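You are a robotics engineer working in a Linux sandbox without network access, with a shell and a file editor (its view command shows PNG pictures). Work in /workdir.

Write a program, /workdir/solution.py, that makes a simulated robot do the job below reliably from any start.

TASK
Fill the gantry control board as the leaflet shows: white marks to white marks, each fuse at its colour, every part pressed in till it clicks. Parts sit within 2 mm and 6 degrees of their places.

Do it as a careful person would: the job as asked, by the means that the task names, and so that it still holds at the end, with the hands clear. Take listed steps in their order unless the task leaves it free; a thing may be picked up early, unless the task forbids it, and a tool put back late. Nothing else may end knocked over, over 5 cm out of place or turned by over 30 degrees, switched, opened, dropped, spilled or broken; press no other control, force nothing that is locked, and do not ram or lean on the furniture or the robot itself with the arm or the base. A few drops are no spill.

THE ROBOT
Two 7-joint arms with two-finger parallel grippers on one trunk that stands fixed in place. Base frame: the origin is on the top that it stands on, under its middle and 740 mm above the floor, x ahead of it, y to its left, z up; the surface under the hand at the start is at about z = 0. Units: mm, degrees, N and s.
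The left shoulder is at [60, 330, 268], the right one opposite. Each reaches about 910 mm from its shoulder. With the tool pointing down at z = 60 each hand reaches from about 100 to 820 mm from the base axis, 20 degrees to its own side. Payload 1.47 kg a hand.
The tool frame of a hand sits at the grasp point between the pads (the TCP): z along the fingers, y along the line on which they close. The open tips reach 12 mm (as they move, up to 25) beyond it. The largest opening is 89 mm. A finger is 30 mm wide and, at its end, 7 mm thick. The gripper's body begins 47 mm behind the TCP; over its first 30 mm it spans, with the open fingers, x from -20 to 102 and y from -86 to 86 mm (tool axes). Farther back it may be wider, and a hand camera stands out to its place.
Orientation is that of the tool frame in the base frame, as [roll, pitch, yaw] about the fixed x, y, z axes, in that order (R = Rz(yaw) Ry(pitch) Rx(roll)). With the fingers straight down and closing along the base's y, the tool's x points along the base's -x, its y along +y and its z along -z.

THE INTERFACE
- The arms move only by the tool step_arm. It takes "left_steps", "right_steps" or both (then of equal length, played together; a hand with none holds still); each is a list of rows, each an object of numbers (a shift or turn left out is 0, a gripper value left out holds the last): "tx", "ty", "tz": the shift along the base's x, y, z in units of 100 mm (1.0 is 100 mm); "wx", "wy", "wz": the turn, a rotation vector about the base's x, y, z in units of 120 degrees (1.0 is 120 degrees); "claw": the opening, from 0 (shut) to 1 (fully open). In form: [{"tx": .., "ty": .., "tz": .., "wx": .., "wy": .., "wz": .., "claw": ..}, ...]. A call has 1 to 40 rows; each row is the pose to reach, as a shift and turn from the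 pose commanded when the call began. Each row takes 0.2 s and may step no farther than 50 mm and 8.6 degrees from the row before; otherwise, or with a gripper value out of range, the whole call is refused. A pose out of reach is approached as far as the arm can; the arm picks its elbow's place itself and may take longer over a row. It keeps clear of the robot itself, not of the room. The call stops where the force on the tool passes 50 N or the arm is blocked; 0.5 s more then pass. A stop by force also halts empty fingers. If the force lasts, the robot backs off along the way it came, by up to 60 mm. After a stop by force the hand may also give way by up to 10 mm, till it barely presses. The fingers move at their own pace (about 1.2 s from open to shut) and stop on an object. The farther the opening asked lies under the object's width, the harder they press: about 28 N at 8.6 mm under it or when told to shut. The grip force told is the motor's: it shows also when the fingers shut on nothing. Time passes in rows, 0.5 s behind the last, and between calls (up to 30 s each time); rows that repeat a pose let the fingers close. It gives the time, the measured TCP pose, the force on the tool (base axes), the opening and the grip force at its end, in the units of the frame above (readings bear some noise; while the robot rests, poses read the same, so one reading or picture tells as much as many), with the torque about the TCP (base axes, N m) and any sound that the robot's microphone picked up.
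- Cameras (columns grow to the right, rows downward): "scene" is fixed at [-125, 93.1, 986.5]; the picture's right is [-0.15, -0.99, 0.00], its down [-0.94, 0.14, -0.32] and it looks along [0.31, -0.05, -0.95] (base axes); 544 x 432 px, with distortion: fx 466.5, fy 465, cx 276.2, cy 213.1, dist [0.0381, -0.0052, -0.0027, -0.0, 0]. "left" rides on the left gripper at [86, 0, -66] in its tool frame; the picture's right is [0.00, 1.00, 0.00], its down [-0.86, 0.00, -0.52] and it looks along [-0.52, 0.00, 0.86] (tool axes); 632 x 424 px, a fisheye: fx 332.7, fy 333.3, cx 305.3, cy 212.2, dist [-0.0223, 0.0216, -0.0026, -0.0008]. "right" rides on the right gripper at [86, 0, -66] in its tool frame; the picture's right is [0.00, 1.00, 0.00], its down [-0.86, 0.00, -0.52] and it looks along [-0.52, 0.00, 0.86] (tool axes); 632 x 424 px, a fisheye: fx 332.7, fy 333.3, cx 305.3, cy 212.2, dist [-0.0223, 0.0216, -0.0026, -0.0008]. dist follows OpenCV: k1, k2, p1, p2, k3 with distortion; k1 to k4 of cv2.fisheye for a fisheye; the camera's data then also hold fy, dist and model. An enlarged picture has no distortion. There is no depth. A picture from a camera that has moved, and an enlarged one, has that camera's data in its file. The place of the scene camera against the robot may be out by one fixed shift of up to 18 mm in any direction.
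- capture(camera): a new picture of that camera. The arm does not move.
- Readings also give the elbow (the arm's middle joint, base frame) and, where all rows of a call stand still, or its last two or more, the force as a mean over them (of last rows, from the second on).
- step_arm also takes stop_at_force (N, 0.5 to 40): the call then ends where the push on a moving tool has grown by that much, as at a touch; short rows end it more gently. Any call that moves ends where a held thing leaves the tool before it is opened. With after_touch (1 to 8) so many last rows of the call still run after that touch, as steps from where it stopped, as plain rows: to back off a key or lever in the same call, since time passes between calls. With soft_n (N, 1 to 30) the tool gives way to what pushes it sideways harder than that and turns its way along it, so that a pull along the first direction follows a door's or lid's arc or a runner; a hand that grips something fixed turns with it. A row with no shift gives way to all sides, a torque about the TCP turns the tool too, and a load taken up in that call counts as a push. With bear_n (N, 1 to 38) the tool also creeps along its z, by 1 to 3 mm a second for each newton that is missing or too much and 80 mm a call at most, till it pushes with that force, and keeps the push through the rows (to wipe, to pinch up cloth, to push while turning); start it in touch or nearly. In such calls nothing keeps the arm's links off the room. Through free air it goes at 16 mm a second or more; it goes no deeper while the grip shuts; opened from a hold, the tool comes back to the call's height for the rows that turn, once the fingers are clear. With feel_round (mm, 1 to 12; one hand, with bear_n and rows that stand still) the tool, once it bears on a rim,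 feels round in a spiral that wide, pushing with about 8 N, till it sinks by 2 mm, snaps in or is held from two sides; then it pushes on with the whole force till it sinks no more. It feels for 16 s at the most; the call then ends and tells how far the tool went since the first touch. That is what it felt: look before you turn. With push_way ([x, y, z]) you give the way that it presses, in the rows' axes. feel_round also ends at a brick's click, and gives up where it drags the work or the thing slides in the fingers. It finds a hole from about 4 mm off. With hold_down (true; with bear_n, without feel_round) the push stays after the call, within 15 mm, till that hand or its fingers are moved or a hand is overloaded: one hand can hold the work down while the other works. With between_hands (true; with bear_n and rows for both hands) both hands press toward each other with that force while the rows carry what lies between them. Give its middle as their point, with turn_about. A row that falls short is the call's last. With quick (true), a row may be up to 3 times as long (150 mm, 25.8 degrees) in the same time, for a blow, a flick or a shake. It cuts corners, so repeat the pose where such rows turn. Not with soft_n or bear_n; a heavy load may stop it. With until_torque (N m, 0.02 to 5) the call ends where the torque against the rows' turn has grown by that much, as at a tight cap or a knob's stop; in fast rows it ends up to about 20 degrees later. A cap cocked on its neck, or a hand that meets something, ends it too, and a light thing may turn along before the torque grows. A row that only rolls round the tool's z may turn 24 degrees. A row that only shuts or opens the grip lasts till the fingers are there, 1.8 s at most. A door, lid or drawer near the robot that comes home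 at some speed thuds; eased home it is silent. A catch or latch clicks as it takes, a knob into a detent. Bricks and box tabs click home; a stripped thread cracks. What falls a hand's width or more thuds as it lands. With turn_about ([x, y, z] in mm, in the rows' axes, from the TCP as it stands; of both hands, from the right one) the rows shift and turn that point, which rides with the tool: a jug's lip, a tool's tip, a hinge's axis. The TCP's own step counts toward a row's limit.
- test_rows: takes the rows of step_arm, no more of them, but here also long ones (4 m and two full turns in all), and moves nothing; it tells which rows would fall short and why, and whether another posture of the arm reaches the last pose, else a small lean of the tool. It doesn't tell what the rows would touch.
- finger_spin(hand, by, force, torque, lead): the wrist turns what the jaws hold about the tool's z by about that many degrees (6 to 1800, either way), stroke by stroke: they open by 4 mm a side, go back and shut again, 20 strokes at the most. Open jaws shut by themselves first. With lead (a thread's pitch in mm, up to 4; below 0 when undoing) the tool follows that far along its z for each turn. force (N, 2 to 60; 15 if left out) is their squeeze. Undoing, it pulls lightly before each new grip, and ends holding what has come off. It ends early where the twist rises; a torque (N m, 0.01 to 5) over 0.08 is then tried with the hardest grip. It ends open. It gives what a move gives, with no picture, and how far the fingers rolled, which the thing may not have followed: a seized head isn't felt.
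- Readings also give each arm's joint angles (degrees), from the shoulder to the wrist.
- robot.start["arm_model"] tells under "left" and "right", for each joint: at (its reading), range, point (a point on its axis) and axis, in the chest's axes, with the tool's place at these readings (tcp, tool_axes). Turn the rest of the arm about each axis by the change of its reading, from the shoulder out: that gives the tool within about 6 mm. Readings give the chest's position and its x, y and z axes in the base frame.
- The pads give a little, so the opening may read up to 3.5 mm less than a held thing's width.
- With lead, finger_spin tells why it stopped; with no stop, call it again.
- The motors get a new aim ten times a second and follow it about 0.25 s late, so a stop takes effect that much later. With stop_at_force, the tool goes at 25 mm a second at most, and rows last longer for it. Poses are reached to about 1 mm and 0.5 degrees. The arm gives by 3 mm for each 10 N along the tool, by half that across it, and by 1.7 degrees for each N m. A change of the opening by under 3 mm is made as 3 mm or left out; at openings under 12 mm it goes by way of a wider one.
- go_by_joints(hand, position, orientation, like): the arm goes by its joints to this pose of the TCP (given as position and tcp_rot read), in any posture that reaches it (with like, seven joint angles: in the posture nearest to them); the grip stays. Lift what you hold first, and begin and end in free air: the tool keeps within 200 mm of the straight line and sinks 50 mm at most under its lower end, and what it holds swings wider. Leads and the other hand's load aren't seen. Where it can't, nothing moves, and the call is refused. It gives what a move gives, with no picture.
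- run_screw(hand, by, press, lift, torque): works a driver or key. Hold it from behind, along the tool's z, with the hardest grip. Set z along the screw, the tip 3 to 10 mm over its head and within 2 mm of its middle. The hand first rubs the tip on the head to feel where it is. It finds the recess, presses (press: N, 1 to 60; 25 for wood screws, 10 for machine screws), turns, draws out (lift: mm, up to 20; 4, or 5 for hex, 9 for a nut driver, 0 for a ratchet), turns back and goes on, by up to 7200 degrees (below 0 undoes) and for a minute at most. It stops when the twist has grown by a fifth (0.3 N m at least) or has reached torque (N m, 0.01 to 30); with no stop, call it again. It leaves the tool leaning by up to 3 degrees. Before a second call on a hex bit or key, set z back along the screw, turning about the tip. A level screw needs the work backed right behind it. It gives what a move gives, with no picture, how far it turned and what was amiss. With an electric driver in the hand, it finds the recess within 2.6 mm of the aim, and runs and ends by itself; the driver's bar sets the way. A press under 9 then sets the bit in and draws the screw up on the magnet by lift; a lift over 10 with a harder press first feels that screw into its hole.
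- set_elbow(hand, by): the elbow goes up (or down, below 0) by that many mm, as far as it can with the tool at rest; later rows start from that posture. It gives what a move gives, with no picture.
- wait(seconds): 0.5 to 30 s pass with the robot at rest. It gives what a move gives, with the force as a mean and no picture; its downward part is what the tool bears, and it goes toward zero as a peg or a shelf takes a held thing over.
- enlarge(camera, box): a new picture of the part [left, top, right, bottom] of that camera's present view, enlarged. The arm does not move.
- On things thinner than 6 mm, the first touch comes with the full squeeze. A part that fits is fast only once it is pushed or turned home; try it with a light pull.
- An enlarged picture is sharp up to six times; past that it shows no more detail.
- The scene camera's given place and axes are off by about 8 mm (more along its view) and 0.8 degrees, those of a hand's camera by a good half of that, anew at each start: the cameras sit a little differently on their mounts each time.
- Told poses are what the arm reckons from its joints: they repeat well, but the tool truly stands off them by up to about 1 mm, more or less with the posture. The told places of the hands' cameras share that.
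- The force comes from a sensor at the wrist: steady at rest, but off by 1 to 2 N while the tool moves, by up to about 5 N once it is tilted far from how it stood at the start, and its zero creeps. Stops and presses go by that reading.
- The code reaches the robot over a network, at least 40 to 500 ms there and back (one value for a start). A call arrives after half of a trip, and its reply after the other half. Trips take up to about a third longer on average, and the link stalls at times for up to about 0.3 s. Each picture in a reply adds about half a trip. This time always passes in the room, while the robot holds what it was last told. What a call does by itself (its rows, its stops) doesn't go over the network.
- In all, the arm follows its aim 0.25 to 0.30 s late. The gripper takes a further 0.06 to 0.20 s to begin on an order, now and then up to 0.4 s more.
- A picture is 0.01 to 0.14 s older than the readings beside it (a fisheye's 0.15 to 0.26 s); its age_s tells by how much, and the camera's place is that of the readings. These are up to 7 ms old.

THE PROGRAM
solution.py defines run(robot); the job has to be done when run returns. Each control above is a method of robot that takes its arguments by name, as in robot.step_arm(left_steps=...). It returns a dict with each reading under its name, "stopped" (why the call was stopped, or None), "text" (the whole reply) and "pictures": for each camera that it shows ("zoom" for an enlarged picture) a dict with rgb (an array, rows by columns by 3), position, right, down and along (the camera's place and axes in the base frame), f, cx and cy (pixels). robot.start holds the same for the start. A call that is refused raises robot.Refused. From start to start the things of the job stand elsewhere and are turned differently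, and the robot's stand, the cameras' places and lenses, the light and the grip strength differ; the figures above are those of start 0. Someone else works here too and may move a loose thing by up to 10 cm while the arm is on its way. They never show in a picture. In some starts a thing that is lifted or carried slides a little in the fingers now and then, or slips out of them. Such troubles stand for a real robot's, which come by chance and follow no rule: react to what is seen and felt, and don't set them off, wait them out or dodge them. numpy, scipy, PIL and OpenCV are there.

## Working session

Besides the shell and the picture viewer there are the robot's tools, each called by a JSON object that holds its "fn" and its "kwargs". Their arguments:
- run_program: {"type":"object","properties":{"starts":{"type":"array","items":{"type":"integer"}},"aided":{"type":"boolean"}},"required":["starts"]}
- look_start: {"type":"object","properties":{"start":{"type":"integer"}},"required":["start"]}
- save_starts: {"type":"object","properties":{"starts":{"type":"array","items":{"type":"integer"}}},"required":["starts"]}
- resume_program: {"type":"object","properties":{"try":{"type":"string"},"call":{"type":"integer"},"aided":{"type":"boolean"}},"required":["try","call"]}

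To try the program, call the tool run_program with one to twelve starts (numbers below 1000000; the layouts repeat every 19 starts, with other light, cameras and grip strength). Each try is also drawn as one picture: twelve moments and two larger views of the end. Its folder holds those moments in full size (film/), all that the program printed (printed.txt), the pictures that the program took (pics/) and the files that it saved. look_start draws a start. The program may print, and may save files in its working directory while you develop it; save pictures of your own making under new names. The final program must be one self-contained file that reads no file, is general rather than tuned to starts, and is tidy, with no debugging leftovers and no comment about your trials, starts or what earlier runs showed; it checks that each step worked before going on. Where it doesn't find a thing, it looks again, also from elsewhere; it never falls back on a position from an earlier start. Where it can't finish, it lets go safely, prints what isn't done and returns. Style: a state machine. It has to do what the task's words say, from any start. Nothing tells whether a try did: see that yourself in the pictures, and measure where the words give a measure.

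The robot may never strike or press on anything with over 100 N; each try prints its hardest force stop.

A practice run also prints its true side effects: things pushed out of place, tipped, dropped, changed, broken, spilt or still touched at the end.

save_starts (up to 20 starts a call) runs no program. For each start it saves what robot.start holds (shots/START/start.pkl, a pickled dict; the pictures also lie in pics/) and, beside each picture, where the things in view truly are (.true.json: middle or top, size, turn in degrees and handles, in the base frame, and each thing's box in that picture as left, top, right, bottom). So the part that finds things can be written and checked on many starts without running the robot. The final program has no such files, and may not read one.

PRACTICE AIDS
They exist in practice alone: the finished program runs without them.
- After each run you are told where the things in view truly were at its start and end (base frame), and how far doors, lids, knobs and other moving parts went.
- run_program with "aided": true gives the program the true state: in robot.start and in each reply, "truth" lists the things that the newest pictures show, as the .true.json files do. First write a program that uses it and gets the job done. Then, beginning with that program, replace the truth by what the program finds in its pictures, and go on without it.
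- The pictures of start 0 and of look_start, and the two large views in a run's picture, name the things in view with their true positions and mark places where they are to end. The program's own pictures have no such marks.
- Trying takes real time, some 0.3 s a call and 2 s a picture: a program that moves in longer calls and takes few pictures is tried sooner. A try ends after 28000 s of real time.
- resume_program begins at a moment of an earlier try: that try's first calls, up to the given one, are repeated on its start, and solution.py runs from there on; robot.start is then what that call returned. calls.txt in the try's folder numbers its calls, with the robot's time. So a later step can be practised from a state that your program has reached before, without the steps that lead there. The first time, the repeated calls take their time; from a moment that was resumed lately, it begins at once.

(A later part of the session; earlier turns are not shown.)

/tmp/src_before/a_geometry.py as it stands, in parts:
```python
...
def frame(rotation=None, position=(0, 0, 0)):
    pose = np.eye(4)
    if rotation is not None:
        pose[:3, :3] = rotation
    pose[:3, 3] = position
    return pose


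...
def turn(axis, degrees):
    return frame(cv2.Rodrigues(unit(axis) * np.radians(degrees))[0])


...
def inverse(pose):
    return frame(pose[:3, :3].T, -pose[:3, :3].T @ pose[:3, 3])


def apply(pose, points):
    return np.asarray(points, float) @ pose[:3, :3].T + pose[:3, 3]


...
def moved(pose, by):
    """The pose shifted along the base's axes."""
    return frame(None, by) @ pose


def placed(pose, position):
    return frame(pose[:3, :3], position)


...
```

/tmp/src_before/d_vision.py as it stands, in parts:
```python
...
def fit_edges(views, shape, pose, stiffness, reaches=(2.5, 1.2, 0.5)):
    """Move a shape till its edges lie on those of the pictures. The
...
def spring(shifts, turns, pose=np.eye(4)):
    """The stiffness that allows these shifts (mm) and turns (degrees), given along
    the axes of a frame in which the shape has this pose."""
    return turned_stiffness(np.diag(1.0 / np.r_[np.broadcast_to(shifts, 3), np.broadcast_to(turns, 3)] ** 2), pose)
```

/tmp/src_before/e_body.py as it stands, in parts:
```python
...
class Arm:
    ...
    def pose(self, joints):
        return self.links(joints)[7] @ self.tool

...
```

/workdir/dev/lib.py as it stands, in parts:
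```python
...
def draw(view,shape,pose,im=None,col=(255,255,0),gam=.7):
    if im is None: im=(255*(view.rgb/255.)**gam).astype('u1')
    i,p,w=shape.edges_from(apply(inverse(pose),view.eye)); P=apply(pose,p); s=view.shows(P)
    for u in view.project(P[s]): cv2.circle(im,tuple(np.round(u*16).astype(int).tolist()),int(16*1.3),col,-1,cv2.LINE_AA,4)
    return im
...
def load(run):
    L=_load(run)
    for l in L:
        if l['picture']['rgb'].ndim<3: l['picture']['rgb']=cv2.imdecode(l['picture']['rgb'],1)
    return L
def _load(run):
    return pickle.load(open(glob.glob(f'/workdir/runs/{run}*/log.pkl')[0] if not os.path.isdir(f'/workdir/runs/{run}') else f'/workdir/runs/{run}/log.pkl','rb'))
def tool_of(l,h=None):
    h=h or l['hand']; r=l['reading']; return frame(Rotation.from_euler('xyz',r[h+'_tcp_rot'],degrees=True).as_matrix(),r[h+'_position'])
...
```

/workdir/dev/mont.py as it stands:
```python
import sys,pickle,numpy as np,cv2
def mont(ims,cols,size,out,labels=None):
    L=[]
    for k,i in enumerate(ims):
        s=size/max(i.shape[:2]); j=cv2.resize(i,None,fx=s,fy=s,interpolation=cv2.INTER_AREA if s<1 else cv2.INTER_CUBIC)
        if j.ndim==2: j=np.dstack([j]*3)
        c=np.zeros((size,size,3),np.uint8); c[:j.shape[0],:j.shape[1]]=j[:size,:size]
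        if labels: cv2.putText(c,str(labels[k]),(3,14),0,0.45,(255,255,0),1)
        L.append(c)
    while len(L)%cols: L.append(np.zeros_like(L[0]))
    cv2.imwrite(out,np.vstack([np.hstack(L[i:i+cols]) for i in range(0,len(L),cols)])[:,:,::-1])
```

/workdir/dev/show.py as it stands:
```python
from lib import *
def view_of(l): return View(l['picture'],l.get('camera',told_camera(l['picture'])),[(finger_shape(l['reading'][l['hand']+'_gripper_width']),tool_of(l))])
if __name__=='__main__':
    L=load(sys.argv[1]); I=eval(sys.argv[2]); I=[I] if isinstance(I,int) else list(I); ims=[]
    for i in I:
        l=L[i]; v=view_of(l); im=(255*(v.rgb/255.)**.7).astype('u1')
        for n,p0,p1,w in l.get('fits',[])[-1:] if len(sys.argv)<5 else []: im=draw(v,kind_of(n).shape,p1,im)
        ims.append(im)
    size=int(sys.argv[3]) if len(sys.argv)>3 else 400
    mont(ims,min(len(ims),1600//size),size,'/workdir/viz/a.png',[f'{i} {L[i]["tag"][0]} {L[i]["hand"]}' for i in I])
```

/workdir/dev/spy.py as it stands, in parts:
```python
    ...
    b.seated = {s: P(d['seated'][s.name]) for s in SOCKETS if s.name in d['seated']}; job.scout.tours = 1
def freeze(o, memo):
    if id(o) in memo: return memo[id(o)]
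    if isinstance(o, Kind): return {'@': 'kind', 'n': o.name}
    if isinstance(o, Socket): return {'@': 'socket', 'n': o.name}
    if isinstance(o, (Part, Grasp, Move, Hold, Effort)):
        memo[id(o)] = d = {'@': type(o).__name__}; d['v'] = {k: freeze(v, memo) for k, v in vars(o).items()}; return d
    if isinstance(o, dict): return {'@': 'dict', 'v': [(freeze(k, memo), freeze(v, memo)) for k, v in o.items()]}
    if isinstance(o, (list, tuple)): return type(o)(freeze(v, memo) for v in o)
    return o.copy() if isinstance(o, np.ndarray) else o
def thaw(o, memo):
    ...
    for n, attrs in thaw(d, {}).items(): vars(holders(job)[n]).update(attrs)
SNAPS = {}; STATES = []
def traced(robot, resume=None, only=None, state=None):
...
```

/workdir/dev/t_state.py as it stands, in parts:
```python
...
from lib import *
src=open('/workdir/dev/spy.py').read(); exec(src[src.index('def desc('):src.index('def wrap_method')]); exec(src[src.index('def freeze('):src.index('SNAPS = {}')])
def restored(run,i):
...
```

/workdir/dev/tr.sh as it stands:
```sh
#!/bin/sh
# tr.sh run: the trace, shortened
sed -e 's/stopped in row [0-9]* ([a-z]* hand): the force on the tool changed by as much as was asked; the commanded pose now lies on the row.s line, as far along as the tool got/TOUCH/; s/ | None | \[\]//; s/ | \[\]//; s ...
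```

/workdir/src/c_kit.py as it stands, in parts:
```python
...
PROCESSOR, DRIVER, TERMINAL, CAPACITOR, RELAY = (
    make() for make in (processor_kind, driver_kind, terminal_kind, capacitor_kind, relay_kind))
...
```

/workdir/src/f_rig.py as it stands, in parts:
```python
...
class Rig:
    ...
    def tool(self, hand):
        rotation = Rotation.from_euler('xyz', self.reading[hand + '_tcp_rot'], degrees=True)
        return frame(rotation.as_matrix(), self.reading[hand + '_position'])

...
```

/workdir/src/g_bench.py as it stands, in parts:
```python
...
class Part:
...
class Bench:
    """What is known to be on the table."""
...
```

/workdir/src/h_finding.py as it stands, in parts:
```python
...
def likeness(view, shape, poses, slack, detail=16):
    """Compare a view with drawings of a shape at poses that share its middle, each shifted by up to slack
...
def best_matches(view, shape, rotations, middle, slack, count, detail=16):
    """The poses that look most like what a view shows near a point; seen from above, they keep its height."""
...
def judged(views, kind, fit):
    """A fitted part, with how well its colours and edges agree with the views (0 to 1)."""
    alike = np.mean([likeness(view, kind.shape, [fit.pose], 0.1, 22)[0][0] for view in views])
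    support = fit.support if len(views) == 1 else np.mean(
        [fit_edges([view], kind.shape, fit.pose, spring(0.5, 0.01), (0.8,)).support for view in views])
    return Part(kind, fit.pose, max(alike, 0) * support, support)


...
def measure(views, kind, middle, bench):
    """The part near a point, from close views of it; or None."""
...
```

```bash
cd /workdir; dev/tr.sh 029_start31 | grep -B14 -A8 "ends 14" | cut -c1-260; cat dev/t_m.py
```

```text
 goal [301.68 249.37 48.86] from here [-4.26 -0.78 -18.04 -0.05 0.44 -0.14] hold0 w13 +13 z[-0. -0.22 -0.98] x[0. 0.98 -0.22] tip[0.08 16.77 2.55] A83
 held#50 terminal block worth 0.54 sup 0.76 moved [0.06 -0.05 -0.06] turned [-0.11 -0.04 0.02]
 goal [301.67 249.51 48.95] from here [-2.59 0.21 -11.87 -0.11 -0.06 -0.06] hold0 w13 +13 z[-0. -0.22 -0.98] x[-0. 0.98 -0.22] tip[0.05 16.7 2.52] A88
 #265 right {'bear_n': 28, 'push_way': [-0.0, -0.0, -1.0], 'feel_round': 3} pos [301.4, 252.7, 49.0] F [0.3, -0.7, 1.9] w 13.2 g 28.0 | stopped in row 3 (right hand): it sank and bears again, or is held from two sides; the commanded pose is now the measured on
 held#51 terminal block worth 0.57 sup 0.83 moved [-0.45 -0.06 -0.71] turned [0. -1.74 -0.08]
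 goal [301.54 249.01 48.89] from here [3.49 -0.15 -0.89 -0.31 -6.65 0.37] hold0 w13 +13 z[0. -0.19 -0.98] x[0. 0.98 -0.19] tip[0.08 17.05 2.24] A86
[S60 c267 t=398 real=520] release MOTOR Y
 #268 right {} pos [301.4, 252.6, 49.0] F [0.1, 0.3, 0.5] w 20.0 g 0.0
[S61 c270 t=401 real=523] verify MOTOR Y
 height#52 1.9132309582382296
[S62 c272 t=402 real=525] press MOTOR Y
 #273 left {} pos [365.7, 441.4, 317.7] F [0.3, -0.5, 0.0] w 0.0 g 22.7
 #278 left {'saf': 4.0} pos [300.4, 227.7, 65.5] F [0.3, -0.5, 0.1] w 0.0 g 21.9 | TOUCH
 #279 left {'bear_n': 30, 'push_way': [-0.0, -0.0, -1.0], 'soft_n': 4} pos [300.5, 226.1, 61.5] F [-3.8, 0.4, 29.9] w 0.0 g 21.8 | None | snap
 TROUBLE the left hand ends 14 mm from its aim
[S63 c281 t=418 real=542] recover MOTOR Y
[S64 c281 t=418 real=542] verify MOTOR Y
 height#53 -0.910563370382186
[S65 c284 t=421 real=546] choose MOTOR Y
[S66 c284 t=421 real=546] locate MOTOR Z
 inspect [142.18 64.38 6.5] (([143.22, 65.53, 6.28]), ([1., -0., 0.]), 0.64)
[S67 c290 t=428 real=556] approach MOTOR Z
 plan [143.22 65.53 6.52] ('left', 9.1, 'hold1 w22 +6 z[-0.98 0. -0.21] x[0.21 0. -0.98] tip[3.84 0. -9.07] A32')
from show import *
L=load('026_start0'); S=pickle.load(open('/workdir/runs/026_start0/states.pkl','rb'))
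exec(open('spy.py').read().split("def freeze")[1].join(["def freeze",""]).split("def holders")[0])
st=thaw(S[10]['state'],{}); b=Bench(**st['bench']); corr=st['rig']['correction']; mount=st['rig']['mount']
def vw(i):
    l=L[i]; h=l['hand']; return View(l['picture'],tool_of(l)@mount[h]@corr[h],[(finger_shape(l['reading'][h+'_gripper_width']),tool_of(l))])
print([(p.middle.round(),round(p.worth,2)) for p in b.loose+b.doubtful if p.kind is CAPACITOR])
V=[vw(22),vw(23)]; m=np.array([303.24,-120.05,9.24])
for v in V+[vw(6),vw(24)]:
    p=part_at_rest(v,CAPACITOR,v.project(m),b); print(p and (p.middle,p.pose[:3,2],p.worth,p.support), b.floor(m))
r=measure(V,CAPACITOR,m,b); print(r and (r.middle,r.worth,r.support))
p=part_anyhow(V,CAPACITOR,m); print(p.middle,p.worth,p.support); q=rolled(V,p,loose_in_roll(p,spring(1,2))); print(q.worth,q.support)
mont([draw(v,CAPACITOR.shape,q.pose) for v in V],2,500,'/workdir/viz/a.png')
p=part_at_rest(vw(6),CAPACITOR,vw(6).project(m),b)
f=fit_edges(V,CAPACITOR.shape,p.pose,resting(p)); g=rolled(V,judged(V,CAPACITOR,f),resting(p)); print(g.middle,g.worth,g.support)
for v in V+[vw(24)]:
    print(likeness(v,CAPACITOR.shape,[g.pose],2,16), likeness(v,CAPACITOR.shape,[moved(g.pose,(0,-15,0))],2,16))
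mont([draw(v,CAPACITOR.shape,g.pose) for v in V+[vw(24)]],3,500,'/workdir/viz/a.png')
```

```bash
cd /workdir/dev; cat lib.py | head -60; cat > t_lean.py <<'E'
"""replay measure on the inspect views of a run: t_lean.py RUN first_index kind"""
from show import *
src=open('/workdir/dev/spy.py').read(); exec(src[src.index('def freeze('):src.index('SNAPS = {}')])
def bench_at(run,n):
    S=pickle.load(open(glob.glob(f'/workdir/runs/{run}*')[0]+'/states.pkl','rb')); s=[s for s in S if s['n']<n][-1]; st=thaw(s['state'],{}); return Bench(**st['bench']),st
if __name__=='__main__':
    run=sys.argv[1]; L=load(run); i=int(sys.argv[2]); b,st=bench_at(run,L[i]['n']); V=[view_of(L[i]),view_of(L[i+1])]; kind=st['job']['socket'].kind
    m=max([p for p in b.loose if p.kind is kind] or [p for p in b.doubtful if p.kind is kind],key=lambda p:p.worth).middle
    r=measure(V,kind,m,b); print(r.middle,r.pose[2,:3],r.worth,r.support)
    body=np.array([0,0,6.45]); out=[r]
    for ax in (X,):
        f=r.pose@frame(None,body)@turn(ax,180)@frame(None,-body); q=judged(V,kind,fit_edges(V,kind.shape,f,spring(2,6))); print(q.middle,q.pose[2,:3],q.worth,q.support); out.append(q)
    ims=[(255*(v.rgb/255.)**.7).astype('u1') for v in V]
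    mont(ims+[draw(v,kind.shape,p.pose,im.copy()) for p in out for v,im in zip(V,ims)],3,520,'/workdir/viz/a.png')
E
python t_lean.py 029_start37 84
```

```text
import glob,sys,pickle,os
sys.path.insert(0,'/workdir/dev')
for _f in sorted(glob.glob('/workdir/src/*.py')): exec(compile(open(_f).read(),_f,'exec'))
from mont import mont
np.set_printoptions(suppress=True,precision=2,linewidth=170)
def draw(view,shape,pose,im=None,col=(255,255,0),gam=.7):
    if im is None: im=(255*(view.rgb/255.)**gam).astype('u1')
    i,p,w=shape.edges_from(apply(inverse(pose),view.eye)); P=apply(pose,p); s=view.shows(P)
    for u in view.project(P[s]): cv2.circle(im,tuple(np.round(u*16).astype(int).tolist()),int(16*1.3),col,-1,cv2.LINE_AA,4)
    return im
import json,time
def truth(s):
    th={}
    for c in ['scene','left','right']:
        for t in json.load(open(f'/workdir/shots/{s%19}/pics/000_{c}.true.json'))['things']: th[(t['name'],tuple(t['centre']))]=t
    return list(th.values())
def kind_of(name):
    return next((k for k in KINDS if k.name in name),None)
def true_parts(s): return [(kind_of(t['name']),t) for t in truth(s) if kind_of(t['name'])]
def load(run):
    L=_load(run)
    for l in L:
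        if l['picture']['rgb'].ndim<3: l['picture']['rgb']=cv2.imdecode(l['picture']['rgb'],1)
    return L
def _load(run):
    return pickle.load(open(glob.glob(f'/workdir/runs/{run}*/log.pkl')[0] if not os.path.isdir(f'/workdir/runs/{run}') else f'/workdir/runs/{run}/log.pkl','rb'))
def tool_of(l,h=None):
    h=h or l['hand']; r=l['reading']; return frame(Rotation.from_euler('xyz',r[h+'_tcp_rot'],degrees=True).as_matrix(),r[h+'_position'])
SURVEYS={13:'010_start13',12:'010_start12',**{s:f'013_start{s}' for s in (2,6,8,11,15,18)}}
[326.48 -28.36   3.88] [0.01 0.68 0.74] 0.47078462634980756 0.735846473315785
[330.39 -30.82   9.06] [ 0.01 -0.67 -0.74] 0.6032459477302975 0.8882180779733275
```

View /workdir/viz/a.png

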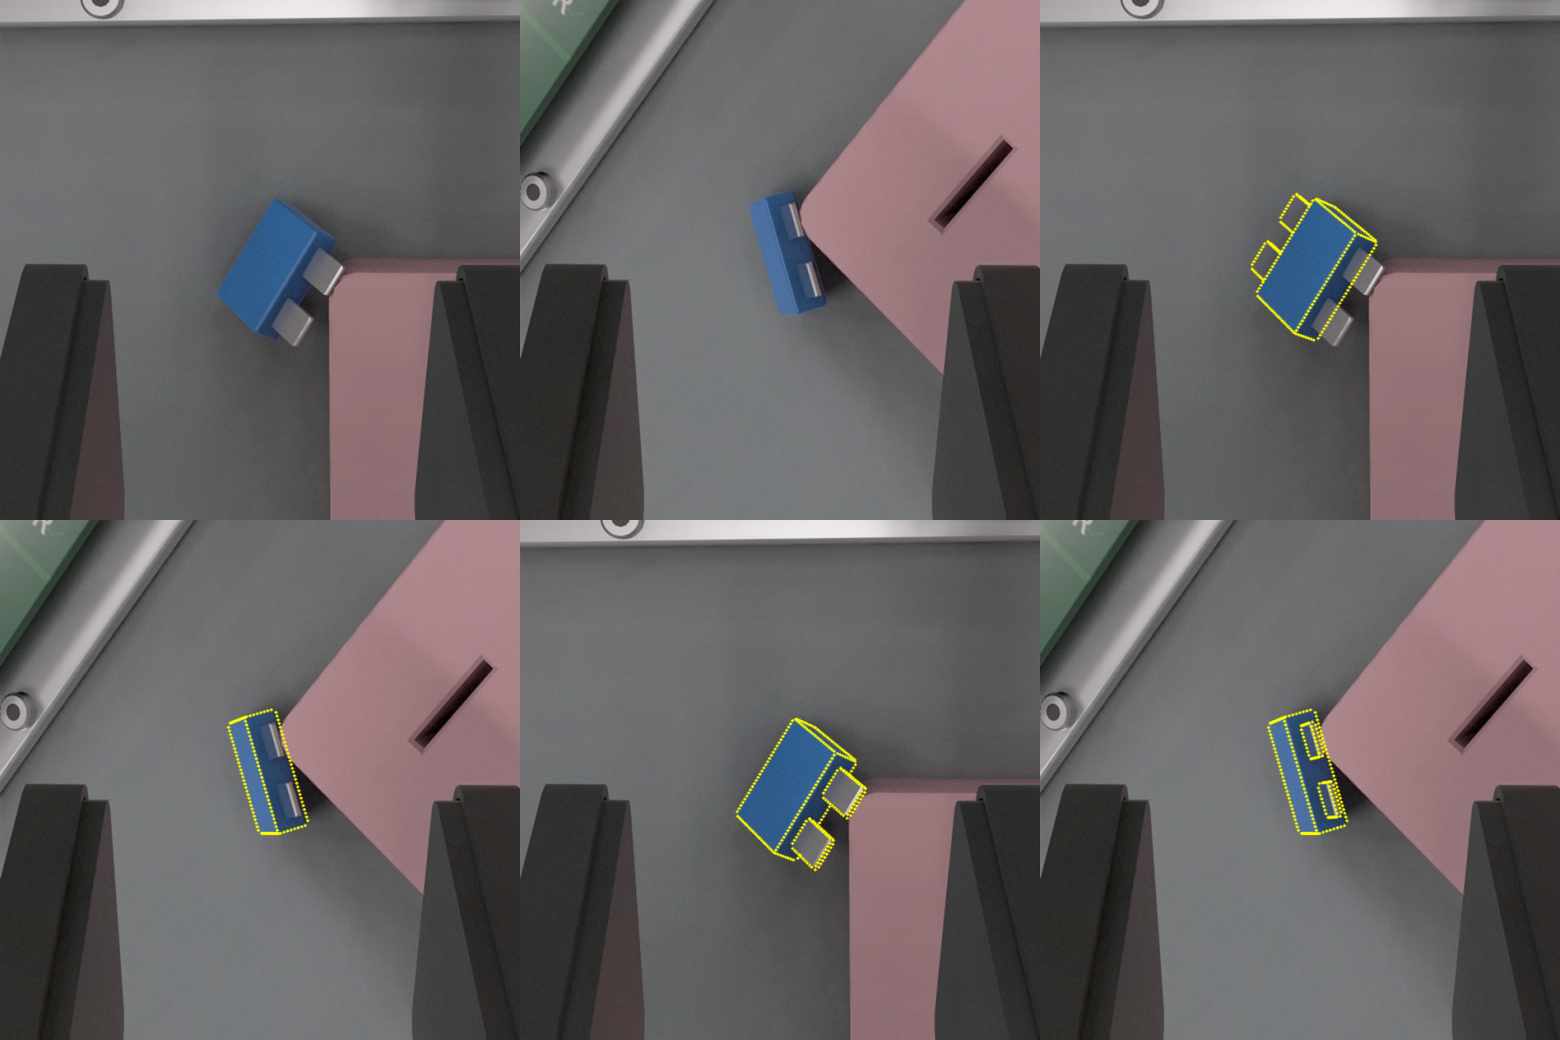

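```bash
cd /workdir; for r in runs/02[6-9]*; do grep -H "held#" $r/trace.txt | awk '{for(i=1;i<=NF;i++) if($i=="sup" && $(i+1)<0.66) print}' | cut -c6-140; done; cat runs/02[6-9]*/trace.txt | grep -c "held#"; grep -h TROUBLE runs/02[6-9]*/trace.txt | sed 's/[0-9]\+/N/g' | sort | uniq -c | sort -rn
```

```text
028_start25/trace.txt:    held#76 yellow fuse worth 0.50 sup 0.64 moved [-0.44  0.73 -0.37] turned [-0.06  0.53  0.08]
029_start27/trace.txt:    held#82 blue fuse worth 0.37 sup 0.60 moved [ 0.45 -0.27  0.55] turned [ 0.07 -0.01 -0.08]
029_start27/trace.txt:    held#115 relay worth 0.42 sup 0.51 moved [-6.57  0.29  8.96] turned [ 0.02 -1.28  0.02]
029_start31/trace.txt:    held#83 yellow fuse worth 0.37 sup 0.46 moved [0.09 0.47 0.03] turned [-0.04 -0.06  0.08]
029_start31/trace.txt:    held#84 yellow fuse worth 0.36 sup 0.46 moved [0.07 0.67 0.01] turned [-0.04 -0.09  0.09]
029_start31/trace.txt:    held#85 yellow fuse worth 0.37 sup 0.46 moved [0.1  0.63 0.03] turned [-0.03 -0.05  0.09]
029_start31/trace.txt:    held#91 yellow fuse worth 0.11 sup 0.53 moved [ 0.15 -0.02 -0.03] turned [-0.   -0.07 -0.  ]
029_start31/trace.txt:    held#102 blue fuse worth 0.46 sup 0.58 moved [0.34 0.18 0.26] turned [-0.06  0.06  0.14]
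029_start31/trace.txt:    held#117 red fuse worth 0.14 sup 0.46 moved [-0.08 -0.1  -0.24] turned [ 0.   -0.11 -0.  ]
029_start31/trace.txt:    held#118 red fuse worth 0.15 sup 0.48 moved [-0.04 -0.12 -0.21] turned [ 0.   -0.09 -0.  ]
029_start31/trace.txt:    held#119 red fuse worth 0.15 sup 0.46 moved [-0.04 -0.12 -0.21] turned [ 0.   -0.09 -0.  ]
029_start37/trace.txt:    held#87 blue fuse worth 0.34 sup 0.41 moved [-0.31  0.   -0.33] turned [ 0.03  0.15 -0.03]
029_start37/trace.txt:    held#88 blue fuse worth 0.35 sup 0.42 moved [-0.22  0.   -0.21] turned [ 0.03  0.15 -0.03]
029_start37/trace.txt:    held#89 blue fuse worth 0.33 sup 0.40 moved [-0.28  0.   -0.27] turned [ 0.03  0.15 -0.03]
293
     30   TROUBLE the fingers have no room round the terminal block
      4   TROUBLE the right hand has no free way to [ N. N.  N.]
      3   TROUBLE the yellow fuse does not show in the left hand as it should
      3   TROUBLE the red fuse does not show in the right hand as it should
      3   TROUBLE the blue fuse does not show in the right hand as it should
      2   TROUBLE the left hand ends N mm from its aim
      2   TROUBLE the driver has shifted in the left hand
      1   TROUBLE the terminal block has slipped in the left hand
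      1   TROUBLE the right hand was stopped in row N (right hand): the held thing left the tool; the commanded pose is now the measured one
      1   TROUBLE the right hand was stopped (right hand): the held thing left the tool; the commanded pose is now the measured one
      1   TROUBLE the relay has shifted in the left hand
      1   TROUBLE the left hand was stopped (left hand): the held thing left the tool; the commanded pose is now the measured one
      1   TROUBLE the left hand cannot get there (go_by_joints was refused: it found no way there; nothing moved)
      1   TROUBLE the left arm has no posture for that pose
      1   TROUBLE the capacitor has slipped in the right hand
```

```bash
cd /workdir; grep -B9 -A6 "the driver has shifted\|left hand ends" runs/02[6-9]*/trace.txt | cut -c6-250 | head -90; cd dev; python show.py 029_start27 '[113,114,115,116,117,118]' 520
```

```text
027_start1/trace.txt-[S29 c183 t=282 real=312] insert DRIVER Z
027_start1/trace.txt-    followed#38 driver worth 0.42 sup 0.65 moved [ 0.01 -0.31 -0.35] turned [-3.64  0.03 -0.01]
027_start1/trace.txt-    goal [351.64 156.37  46.75] from here [ -9.74  -0.26 -13.38  -0.06   3.45  -0.05] hold0 w13.8 +13 z[ 0.    0.5  -0.86] x[ 0.   -0.86 -0.5 ] tip[  1.5  -10.25   4.75] A54
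027_start1/trace.txt-    followed#39 driver worth 0.30 sup 0.62 moved [ 0.   -0.32  0.07] turned [-0.24 -0.   -0.  ]
027_start1/trace.txt-    goal [351.66 156.14  46.59] from here [-5.46 -0.13 -8.99 -0.13  0.3  -0.06] hold0 w13.8 +13 z[-0.    0.51 -0.86] x[ 0.   -0.86 -0.51] tip[  1.51 -10.19   4.7 ] A54
027_start1/trace.txt-      #192 step_arm left {'bear_n': 28, 'push_way': [-0.0, -0.0, -1.0], 'feel_round': 3} pos [352.2, 153.8, 46.2] F [-7.4, 1.3, 9.3] w 14.1 g 27.7 | None | []
027_start1/trace.txt-    followed#40 driver worth 0.24 sup 0.52 moved [-0.    0.07 -0.07] turned [-6.76 -0.01  0.  ]
027_start1/trace.txt-    goal [351.52 153.72  43.6 ] from here [-1.63 -0.69 -2.03 -0.51  3.4   1.64] hold0 w13.8 +13 z[-0.    0.61 -0.8 ] x[-0.   -0.8  -0.61] tip[  1.5  -10.05   3.56] A50
027_start1/trace.txt-      #195 step_arm left {} pos [352.2, 153.8, 46.2] F [0.2, -0.3, 0.4] w 21.1 g 0.1 | None | []
027_start1/trace.txt:  TROUBLE the left hand ends 4 mm from its aim
027_start1/trace.txt-[S30 c197 t=314 real=354] recover DRIVER Z
027_start1/trace.txt-[S31 c197 t=314 real=354] locate DRIVER Z
027_start1/trace.txt-[S32 c197 t=314 real=354] survey DRIVER Z
027_start1/trace.txt-[S33 c234 t=358 real=423] locate DRIVER Z
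027_start1/trace.txt-    inspect [350.79 172.57  23.46] (array([349.64, 177.39,  29.84]), array([-0.03,  0.12,  0.99]), 0.57)
027_start1/trace.txt-[S34 c241 t=389 real=448] approach DRIVER Z

027_start1/trace.txt-[S35 c245 t=395 real=452] pick DRIVER Z
027_start1/trace.txt-      #248 step_arm left {'stop_at_force': 4.0} pos [353.3, 176.7, 56.6] F [0.3, -0.7, 0.2] w 26.9 g 0.0 | None | []
027_start1/trace.txt-      #249 step_arm left {} pos [353.4, 176.7, 56.6] F [0.7, -0.4, 0.5] w 14.1 g 28.2 | None | []
027_start1/trace.txt-[S36 c251 t=402 real=458] route DRIVER Z
027_start1/trace.txt-    followed#56 driver worth 0.65 sup 0.88 moved [ 0.32  0.76 -0.52] turned [-0.16 -0.07 -0.06]
027_start1/trace.txt-[S37 c253 t=404 real=461] insert DRIVER Z
027_start1/trace.txt-    followed#57 driver worth 0.50 sup 0.84 moved [ 0.26 -0.14 -0.01] turned [ 0.3  -0.05 -0.04]
027_start1/trace.txt-    goal [352.09 181.53  53.18] from here [ -2.3   -0.79 -14.95  -0.22   0.37   0.26] hold0 w13.8 +13 z[-0.   -0.12 -0.99] x[-0.    0.99 -0.12] tip[ 1.25 -1.08  7.93] A110
027_start1/trace.txt-    followed#58 driver worth 0.51 sup 0.71 moved [-0.14  1.53 -0.09] turned [10.96 -0.01  0.  ]
027_start1/trace.txt:  TROUBLE the driver has shifted in the left hand
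027_start1/trace.txt-[S38 c261 t=410 real=469] recover DRIVER Z
027_start1/trace.txt-      #262 step_arm left {} pos [351.5, 181.1, 83.0] F [0.0, -0.5, 0.4] w 14.1 g 27.8 | None | []
027_start1/trace.txt-[S39 c262 t=411 real=470] route DRIVER Z
027_start1/trace.txt-    followed#59 driver worth 0.50 sup 0.72 moved [-0.26  0.7  -0.24] turned [ 4.73 -0.08 -0.03]
027_start1/trace.txt-[S40 c264 t=412 real=473] insert DRIVER Z
027_start1/trace.txt-    followed#60 driver worth 0.58 sup 0.87 moved [ 0.1  -0.98  1.4 ] turned [-16.08  -0.15  -0.1 ]
027_start1/trace.txt:  TROUBLE the driver has shifted in the left hand
027_start1/trace.txt-[S41 c269 t=416 real=479] recover DRIVER Z
027_start1/trace.txt-      #270 step_arm left {} pos [351.6, 186.4, 88.3] F [0.4, -0.3, 0.7] w 14.1 g 27.7 | None | []
027_start1/trace.txt-[S42 c270 t=417 real=480] lay_down DRIVER Z
027_start1/trace.txt-      #273 step_arm left {'stop_at_force': 4.0} pos [191.3, 117.0, 40.8] F [0.1, -0.6, 1.2] w 14.1 g 28.2 | stopped in row 10 (left hand): the force on the tool changed by as much as was asked; the commanded pose now lies on
027_start1/trace.txt-      #274 step_arm left {} pos [191.4, 117.0, 40.7] F [0.4, -0.8, 0.0] w 24.0 g 0.0 | None | []
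027_start1/trace.txt-[S43 c276 t=427 real=491] locate DRIVER Z

029_start31/trace.txt-    goal [301.54 249.01  48.89] from here [ 3.49 -0.15 -0.89 -0.31 -6.65  0.37] hold0 w13 +13 z[ 0.   -0.19 -0.98] x[ 0.    0.98 -0.19] tip[ 0.08 17.05  2.24] A86
029_start31/trace.txt-[S60 c267 t=398 real=520] release MOTOR Y
029_start31/trace.txt-      #268 step_arm right {} pos [301.4, 252.6, 49.0] F [0.1, 0.3, 0.5] w 20.0 g 0.0 | None | []
029_start31/trace.txt-[S61 c270 t=401 real=523] verify MOTOR Y
029_start31/trace.txt-    height#52 1.9132309582382296
029_start31/trace.txt-[S62 c272 t=402 real=525] press MOTOR Y
029_start31/trace.txt-      #273 step_arm left {} pos [365.7, 441.4, 317.7] F [0.3, -0.5, 0.0] w 0.0 g 22.7 | None | []
029_start31/trace.txt-      #278 step_arm left {'stop_at_force': 4.0} pos [300.4, 227.7, 65.5] F [0.3, -0.5, 0.1] w 0.0 g 21.9 | stopped in row 7 (left hand): the force on the tool changed by as much as was asked; the commanded pose now lies on 
029_start31/trace.txt-      #279 step_arm left {'bear_n': 30, 'push_way': [-0.0, -0.0, -1.0], 'soft_n': 4} pos [300.5, 226.1, 61.5] F [-3.8, 0.4, 29.9] w 0.0 g 21.8 | None | snap
029_start31/trace.txt:  TROUBLE the left hand ends 14 mm from its aim
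029_start31/trace.txt-[S63 c281 t=418 real=542] recover MOTOR Y
029_start31/trace.txt-[S64 c281 t=418 real=542] verify MOTOR Y
029_start31/trace.txt-    height#53 -0.910563370382186
029_start31/trace.txt-[S65 c284 t=421 real=546] choose MOTOR Y
029_start31/trace.txt-[S66 c284 t=421 real=546] locate MOTOR Z
029_start31/trace.txt-    inspect [142.18  64.38   6.5 ] (array([143.22,  65.53,   6.28]), array([ 1., -0.,  0.]), 0.64)
```

View /workdir/viz/a.png

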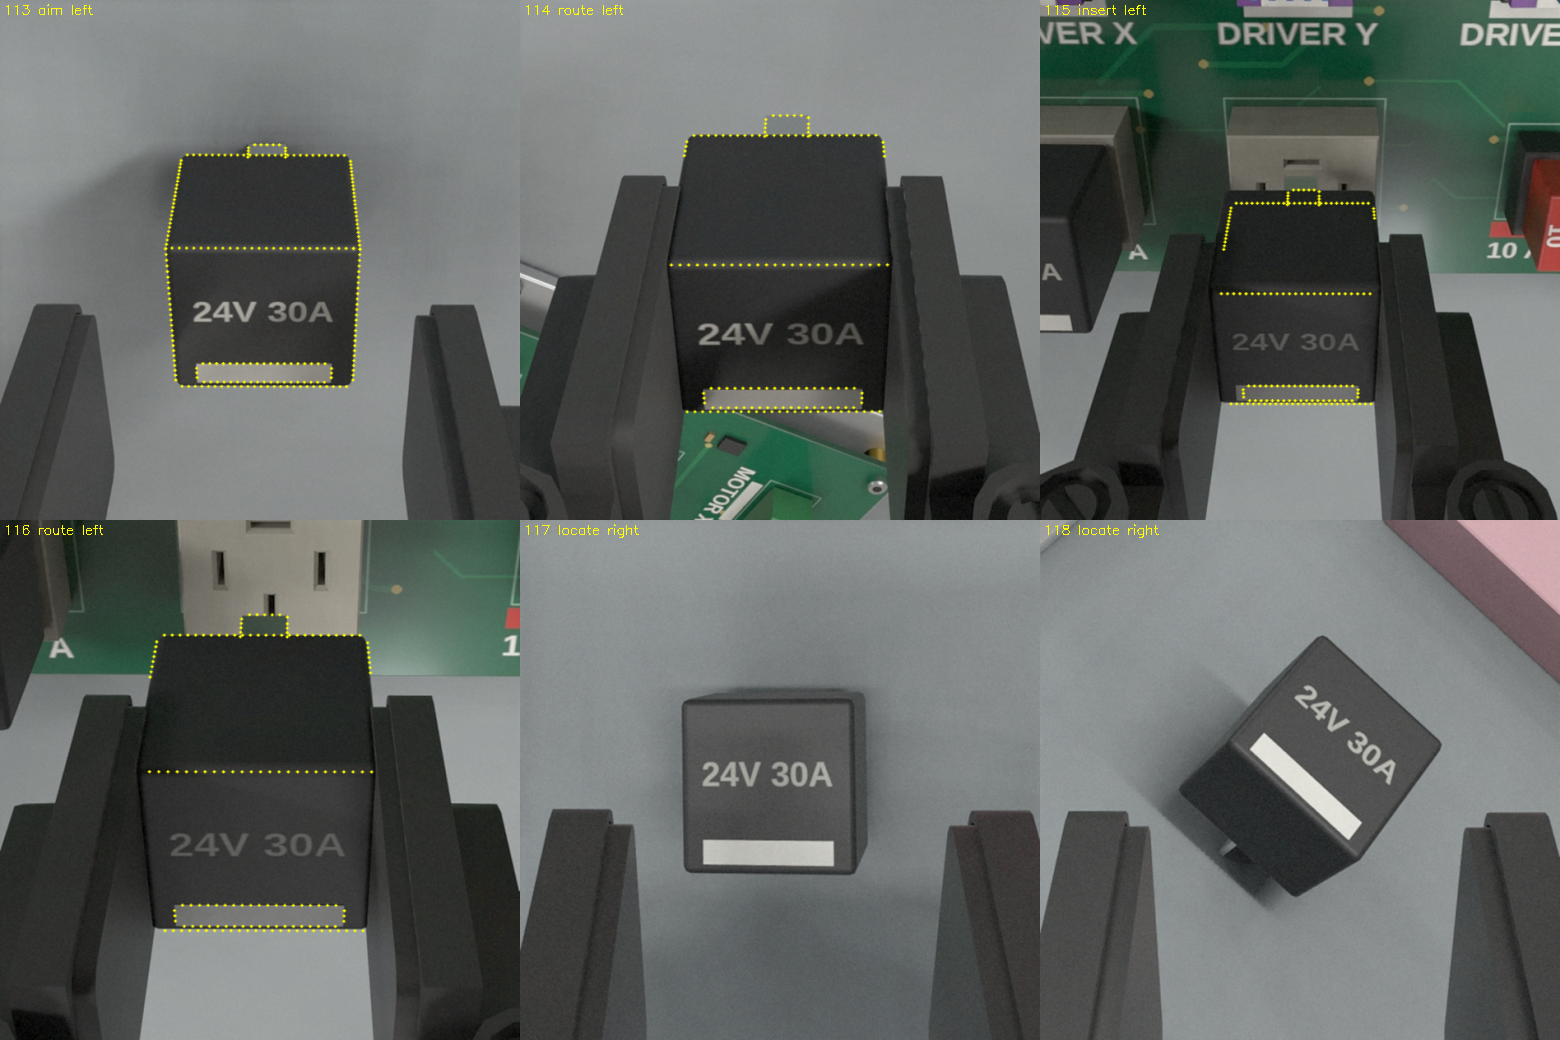

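```bash
cd /workdir/dev; cat > t_x.py <<'E'
from show import *
L=load('029_start27'); l=L[115]; v=view_of(l); n,p0,p1,w=l['fits'][-1]; part=Part(RELAY,p0); tool=tool_of(l)
st=spring((1.2,.4,1.2),(.2,.3,.2),inverse(tool)@p0)
ims=[draw(v,RELAY.shape,p0)]
for re in ((1.6,.9,.5),(.9,.5)):
    f=judged([v],RELAY,fit_edges([v],RELAY.shape,p0,st,re)); print((f.middle-part.middle)@tool[:3,:3],f.worth,f.support); ims.append(draw(v,RELAY.shape,f.pose))
mont(ims,3,520,'/workdir/viz/a.png')
E
python t_x.py; ../dev/tr.sh 029_start27 | grep -B8 -A22 "held#115" | cut -c1-220
```

```text
[-0.16  0.01  0.58] 0.18384268154794717 0.22721744096268606
[-0.16  0.01  0.58] 0.18319508807889592 0.22634134155628563
[S142 c596 t=1009 real=1193] aim RELAY B
 followed#113 relay worth 0.84 sup 0.94 moved [0.3 0.31 -0.05] turned [-0.08 -0.42 -0.2]
[S143 c598 t=1011 real=1196] pick RELAY B
 #601 left {'saf': 4.0} pos [319.1, 431.0, 45.0] F [-0.5, 0.3, 0.4] w 40.0 g 0.1
 #602 left {} pos [319.1, 431.0, 45.0] F [-0.4, 0.5, 0.4] w 27.2 g 26.8
[S144 c604 t=1020 real=1204] route RELAY B
 held#114 relay worth 0.53 sup 0.86 moved [-0.44 0.23 -0.53] turned [0.08 0.36 -0.06]
[S145 c606 t=1021 real=1207] insert RELAY B
 held#115 relay worth 0.42 sup 0.51 moved [-6.57 0.29 8.96] turned [0.02 -1.28 0.02]
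 TROUBLE the relay has shifted in the left hand
[S146 c612 t=1029 real=1217] recover RELAY B
 #613 left {} pos [297.6, 225.9, 98.3] F [-0.6, 0.5, -0.1] w 26.9 g 27.4
[S147 c613 t=1030 real=1219] route RELAY B
 held#116 relay worth 0.60 sup 0.88 moved [7.47 -0.04 -5.88] turned [-0.03 1.54 0.01]
[S148 c615 t=1032 real=1222] lay_down RELAY B
 #618 left {'saf': 4.0} pos [269.0, 0.3, 48.2] F [-0.8, 0.8, 1.4] w 26.9 g 27.0 | TOUCH
 #619 left {} pos [269.0, 0.3, 48.1] F [-0.5, 0.4, 0.5] w 36.7 g 0.1
[S149 c621 t=1042 real=1233] locate RELAY B
 inspect [269.47 0.44 18.17] (([268.83, 0. , 17.59]), ([-0., 0., 1.]), 0.8)
[S150 c629 t=1055 real=1246] approach RELAY B
 plan [268.83 0. 17.52] ('left', 0.3, 'hold0 w27 +13 z[0. -0. -1.] x[0. 1. -0.] tip[0. -0. 10.02] A394')
 #630 left {} pos [366.4, 441.8, 318.2] F [-0.4, 0.6, 0.2] w 40.0 g 0.0
[S151 c634 t=1065 real=1255] aim RELAY B
 followed#119 relay worth 0.68 sup 0.97 moved [-0.08 0.03 -0.02] turned [-0.03 -0.13 -0.04]
[S152 c636 t=1067 real=1257] pick RELAY B
 #639 left {'saf': 4.0} pos [268.9, 0.4, 45.0] F [-0.4, 0.4, 0.4] w 40.0 g 0.1
 #640 left {} pos [268.9, 0.4, 45.1] F [-0.4, 0.5, 0.8] w 26.9 g 26.6
[S153 c642 t=1075 real=1266] route RELAY B
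 held#120 relay worth 0.46 sup 0.80 moved [0.58 -0.16 0.3] turned [-0.03 2.1 0.1]
[S154 c644 t=1077 real=1268] insert RELAY B
 held#121 relay worth 0.52 sup 0.91 moved [-0.31 -0.06 -0.37] turned [-0.09 -0.24 0.11]
```

View /workdir/viz/a.png

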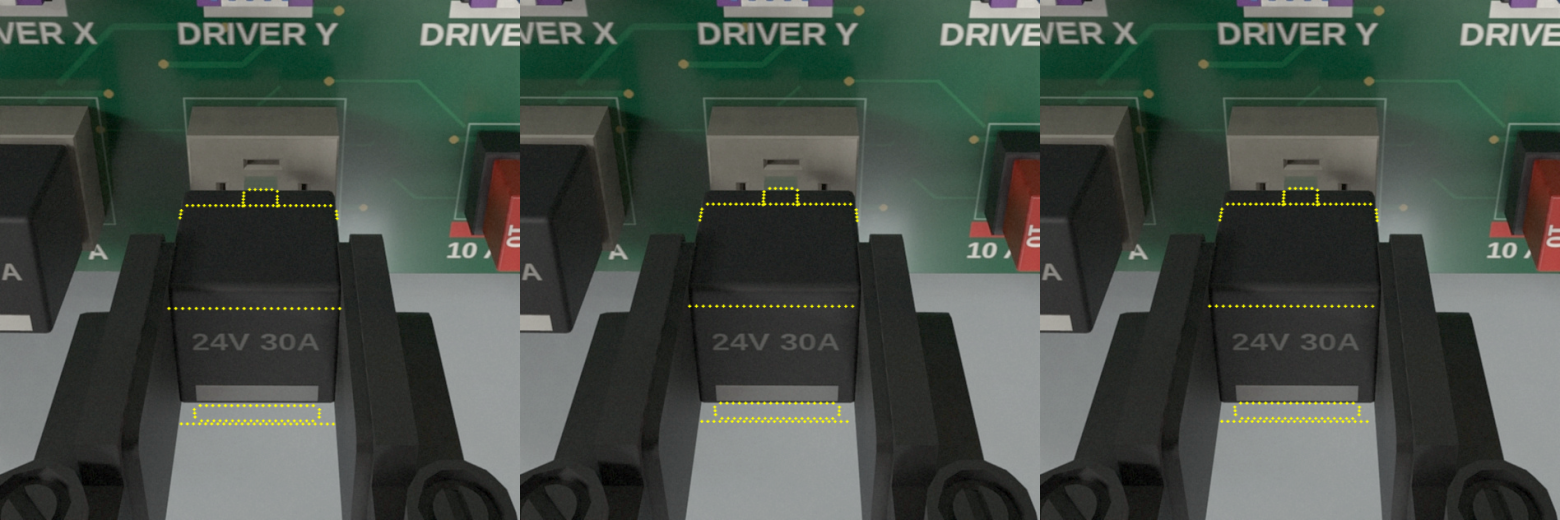

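```bash
cd /workdir/dev; cat > t_x.py <<'E'
from show import *
L=load('029_start27'); l=L[115]; v=view=view_of(l); n,p0,p1,w=l['fits'][-1]; part=Part(RELAY,p0); tool=tool_of(l); shape=RELAY.shape; closing=tool[:3,1]
st=spring((1.2,.4,1.2),(.2,.3,.2),inverse(tool)@p0)
ims=[]
for sc,pose in best_matches(view, shape, [placed(p0,(0,0,0))], part.middle, 8, 2, 26):
    across = np.cross(apply(pose, shape.middle) - view.eye, closing)
    slide = across @ (view.eye - part.middle) / (across @ tool[:3, 2]); print(sc,slide,(apply(pose,shape.middle)-part.middle)@tool[:3,:3])
for z in np.arange(-1,8,1.):
    p=moved(p0,z*tool[:3,2]); f=judged([v],RELAY,fit_edges([v],RELAY.shape,p,st,(1.6,.9,.5))); print(z,(f.middle-part.middle)@tool[:3,:3],f.worth,f.support, likeness(v,shape,[p],.1,26)[0]); 
    if z in (3,4,5): ims.append(draw(v,RELAY.shape,f.pose))
mont(ims,3,520,'/workdir/viz/a.png')
E
python t_x.py
```

```text
0.57688314 -11.531468964671545 [-12.81   0.84  -0.02]
-1.0 [0.14 0.02 0.33] 0.1873324944754263 0.2308209416134809 [0.73]
0.0 [-0.16  0.01  0.58] 0.18384268154794717 0.22721744096268606 [0.77]
1.0 [-0.6   0.02  0.92] 0.18596678652480747 0.23070142708220348 [0.83]
2.0 [ 0.79 -0.06  3.3 ] 0.7454157361035354 0.8807354185625443 [0.85]
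3.0 [ 0.58 -0.05  3.53] 0.7569503858567072 0.8948181255572617 [0.85]
4.0 [ 0.36 -0.04  3.76] 0.7474221613330214 0.8849716931213232 [0.85]
5.0 [ 0.15 -0.04  4.  ] 0.7116162564575956 0.8512323426647433 [0.83]
6.0 [-0.06 -0.04  4.23] 0.6556858827409449 0.7870760725825582 [0.8]
7.0 [0.28 0.01 7.39] 0.21200236412496273 0.34757382092775724 [0.66]
```

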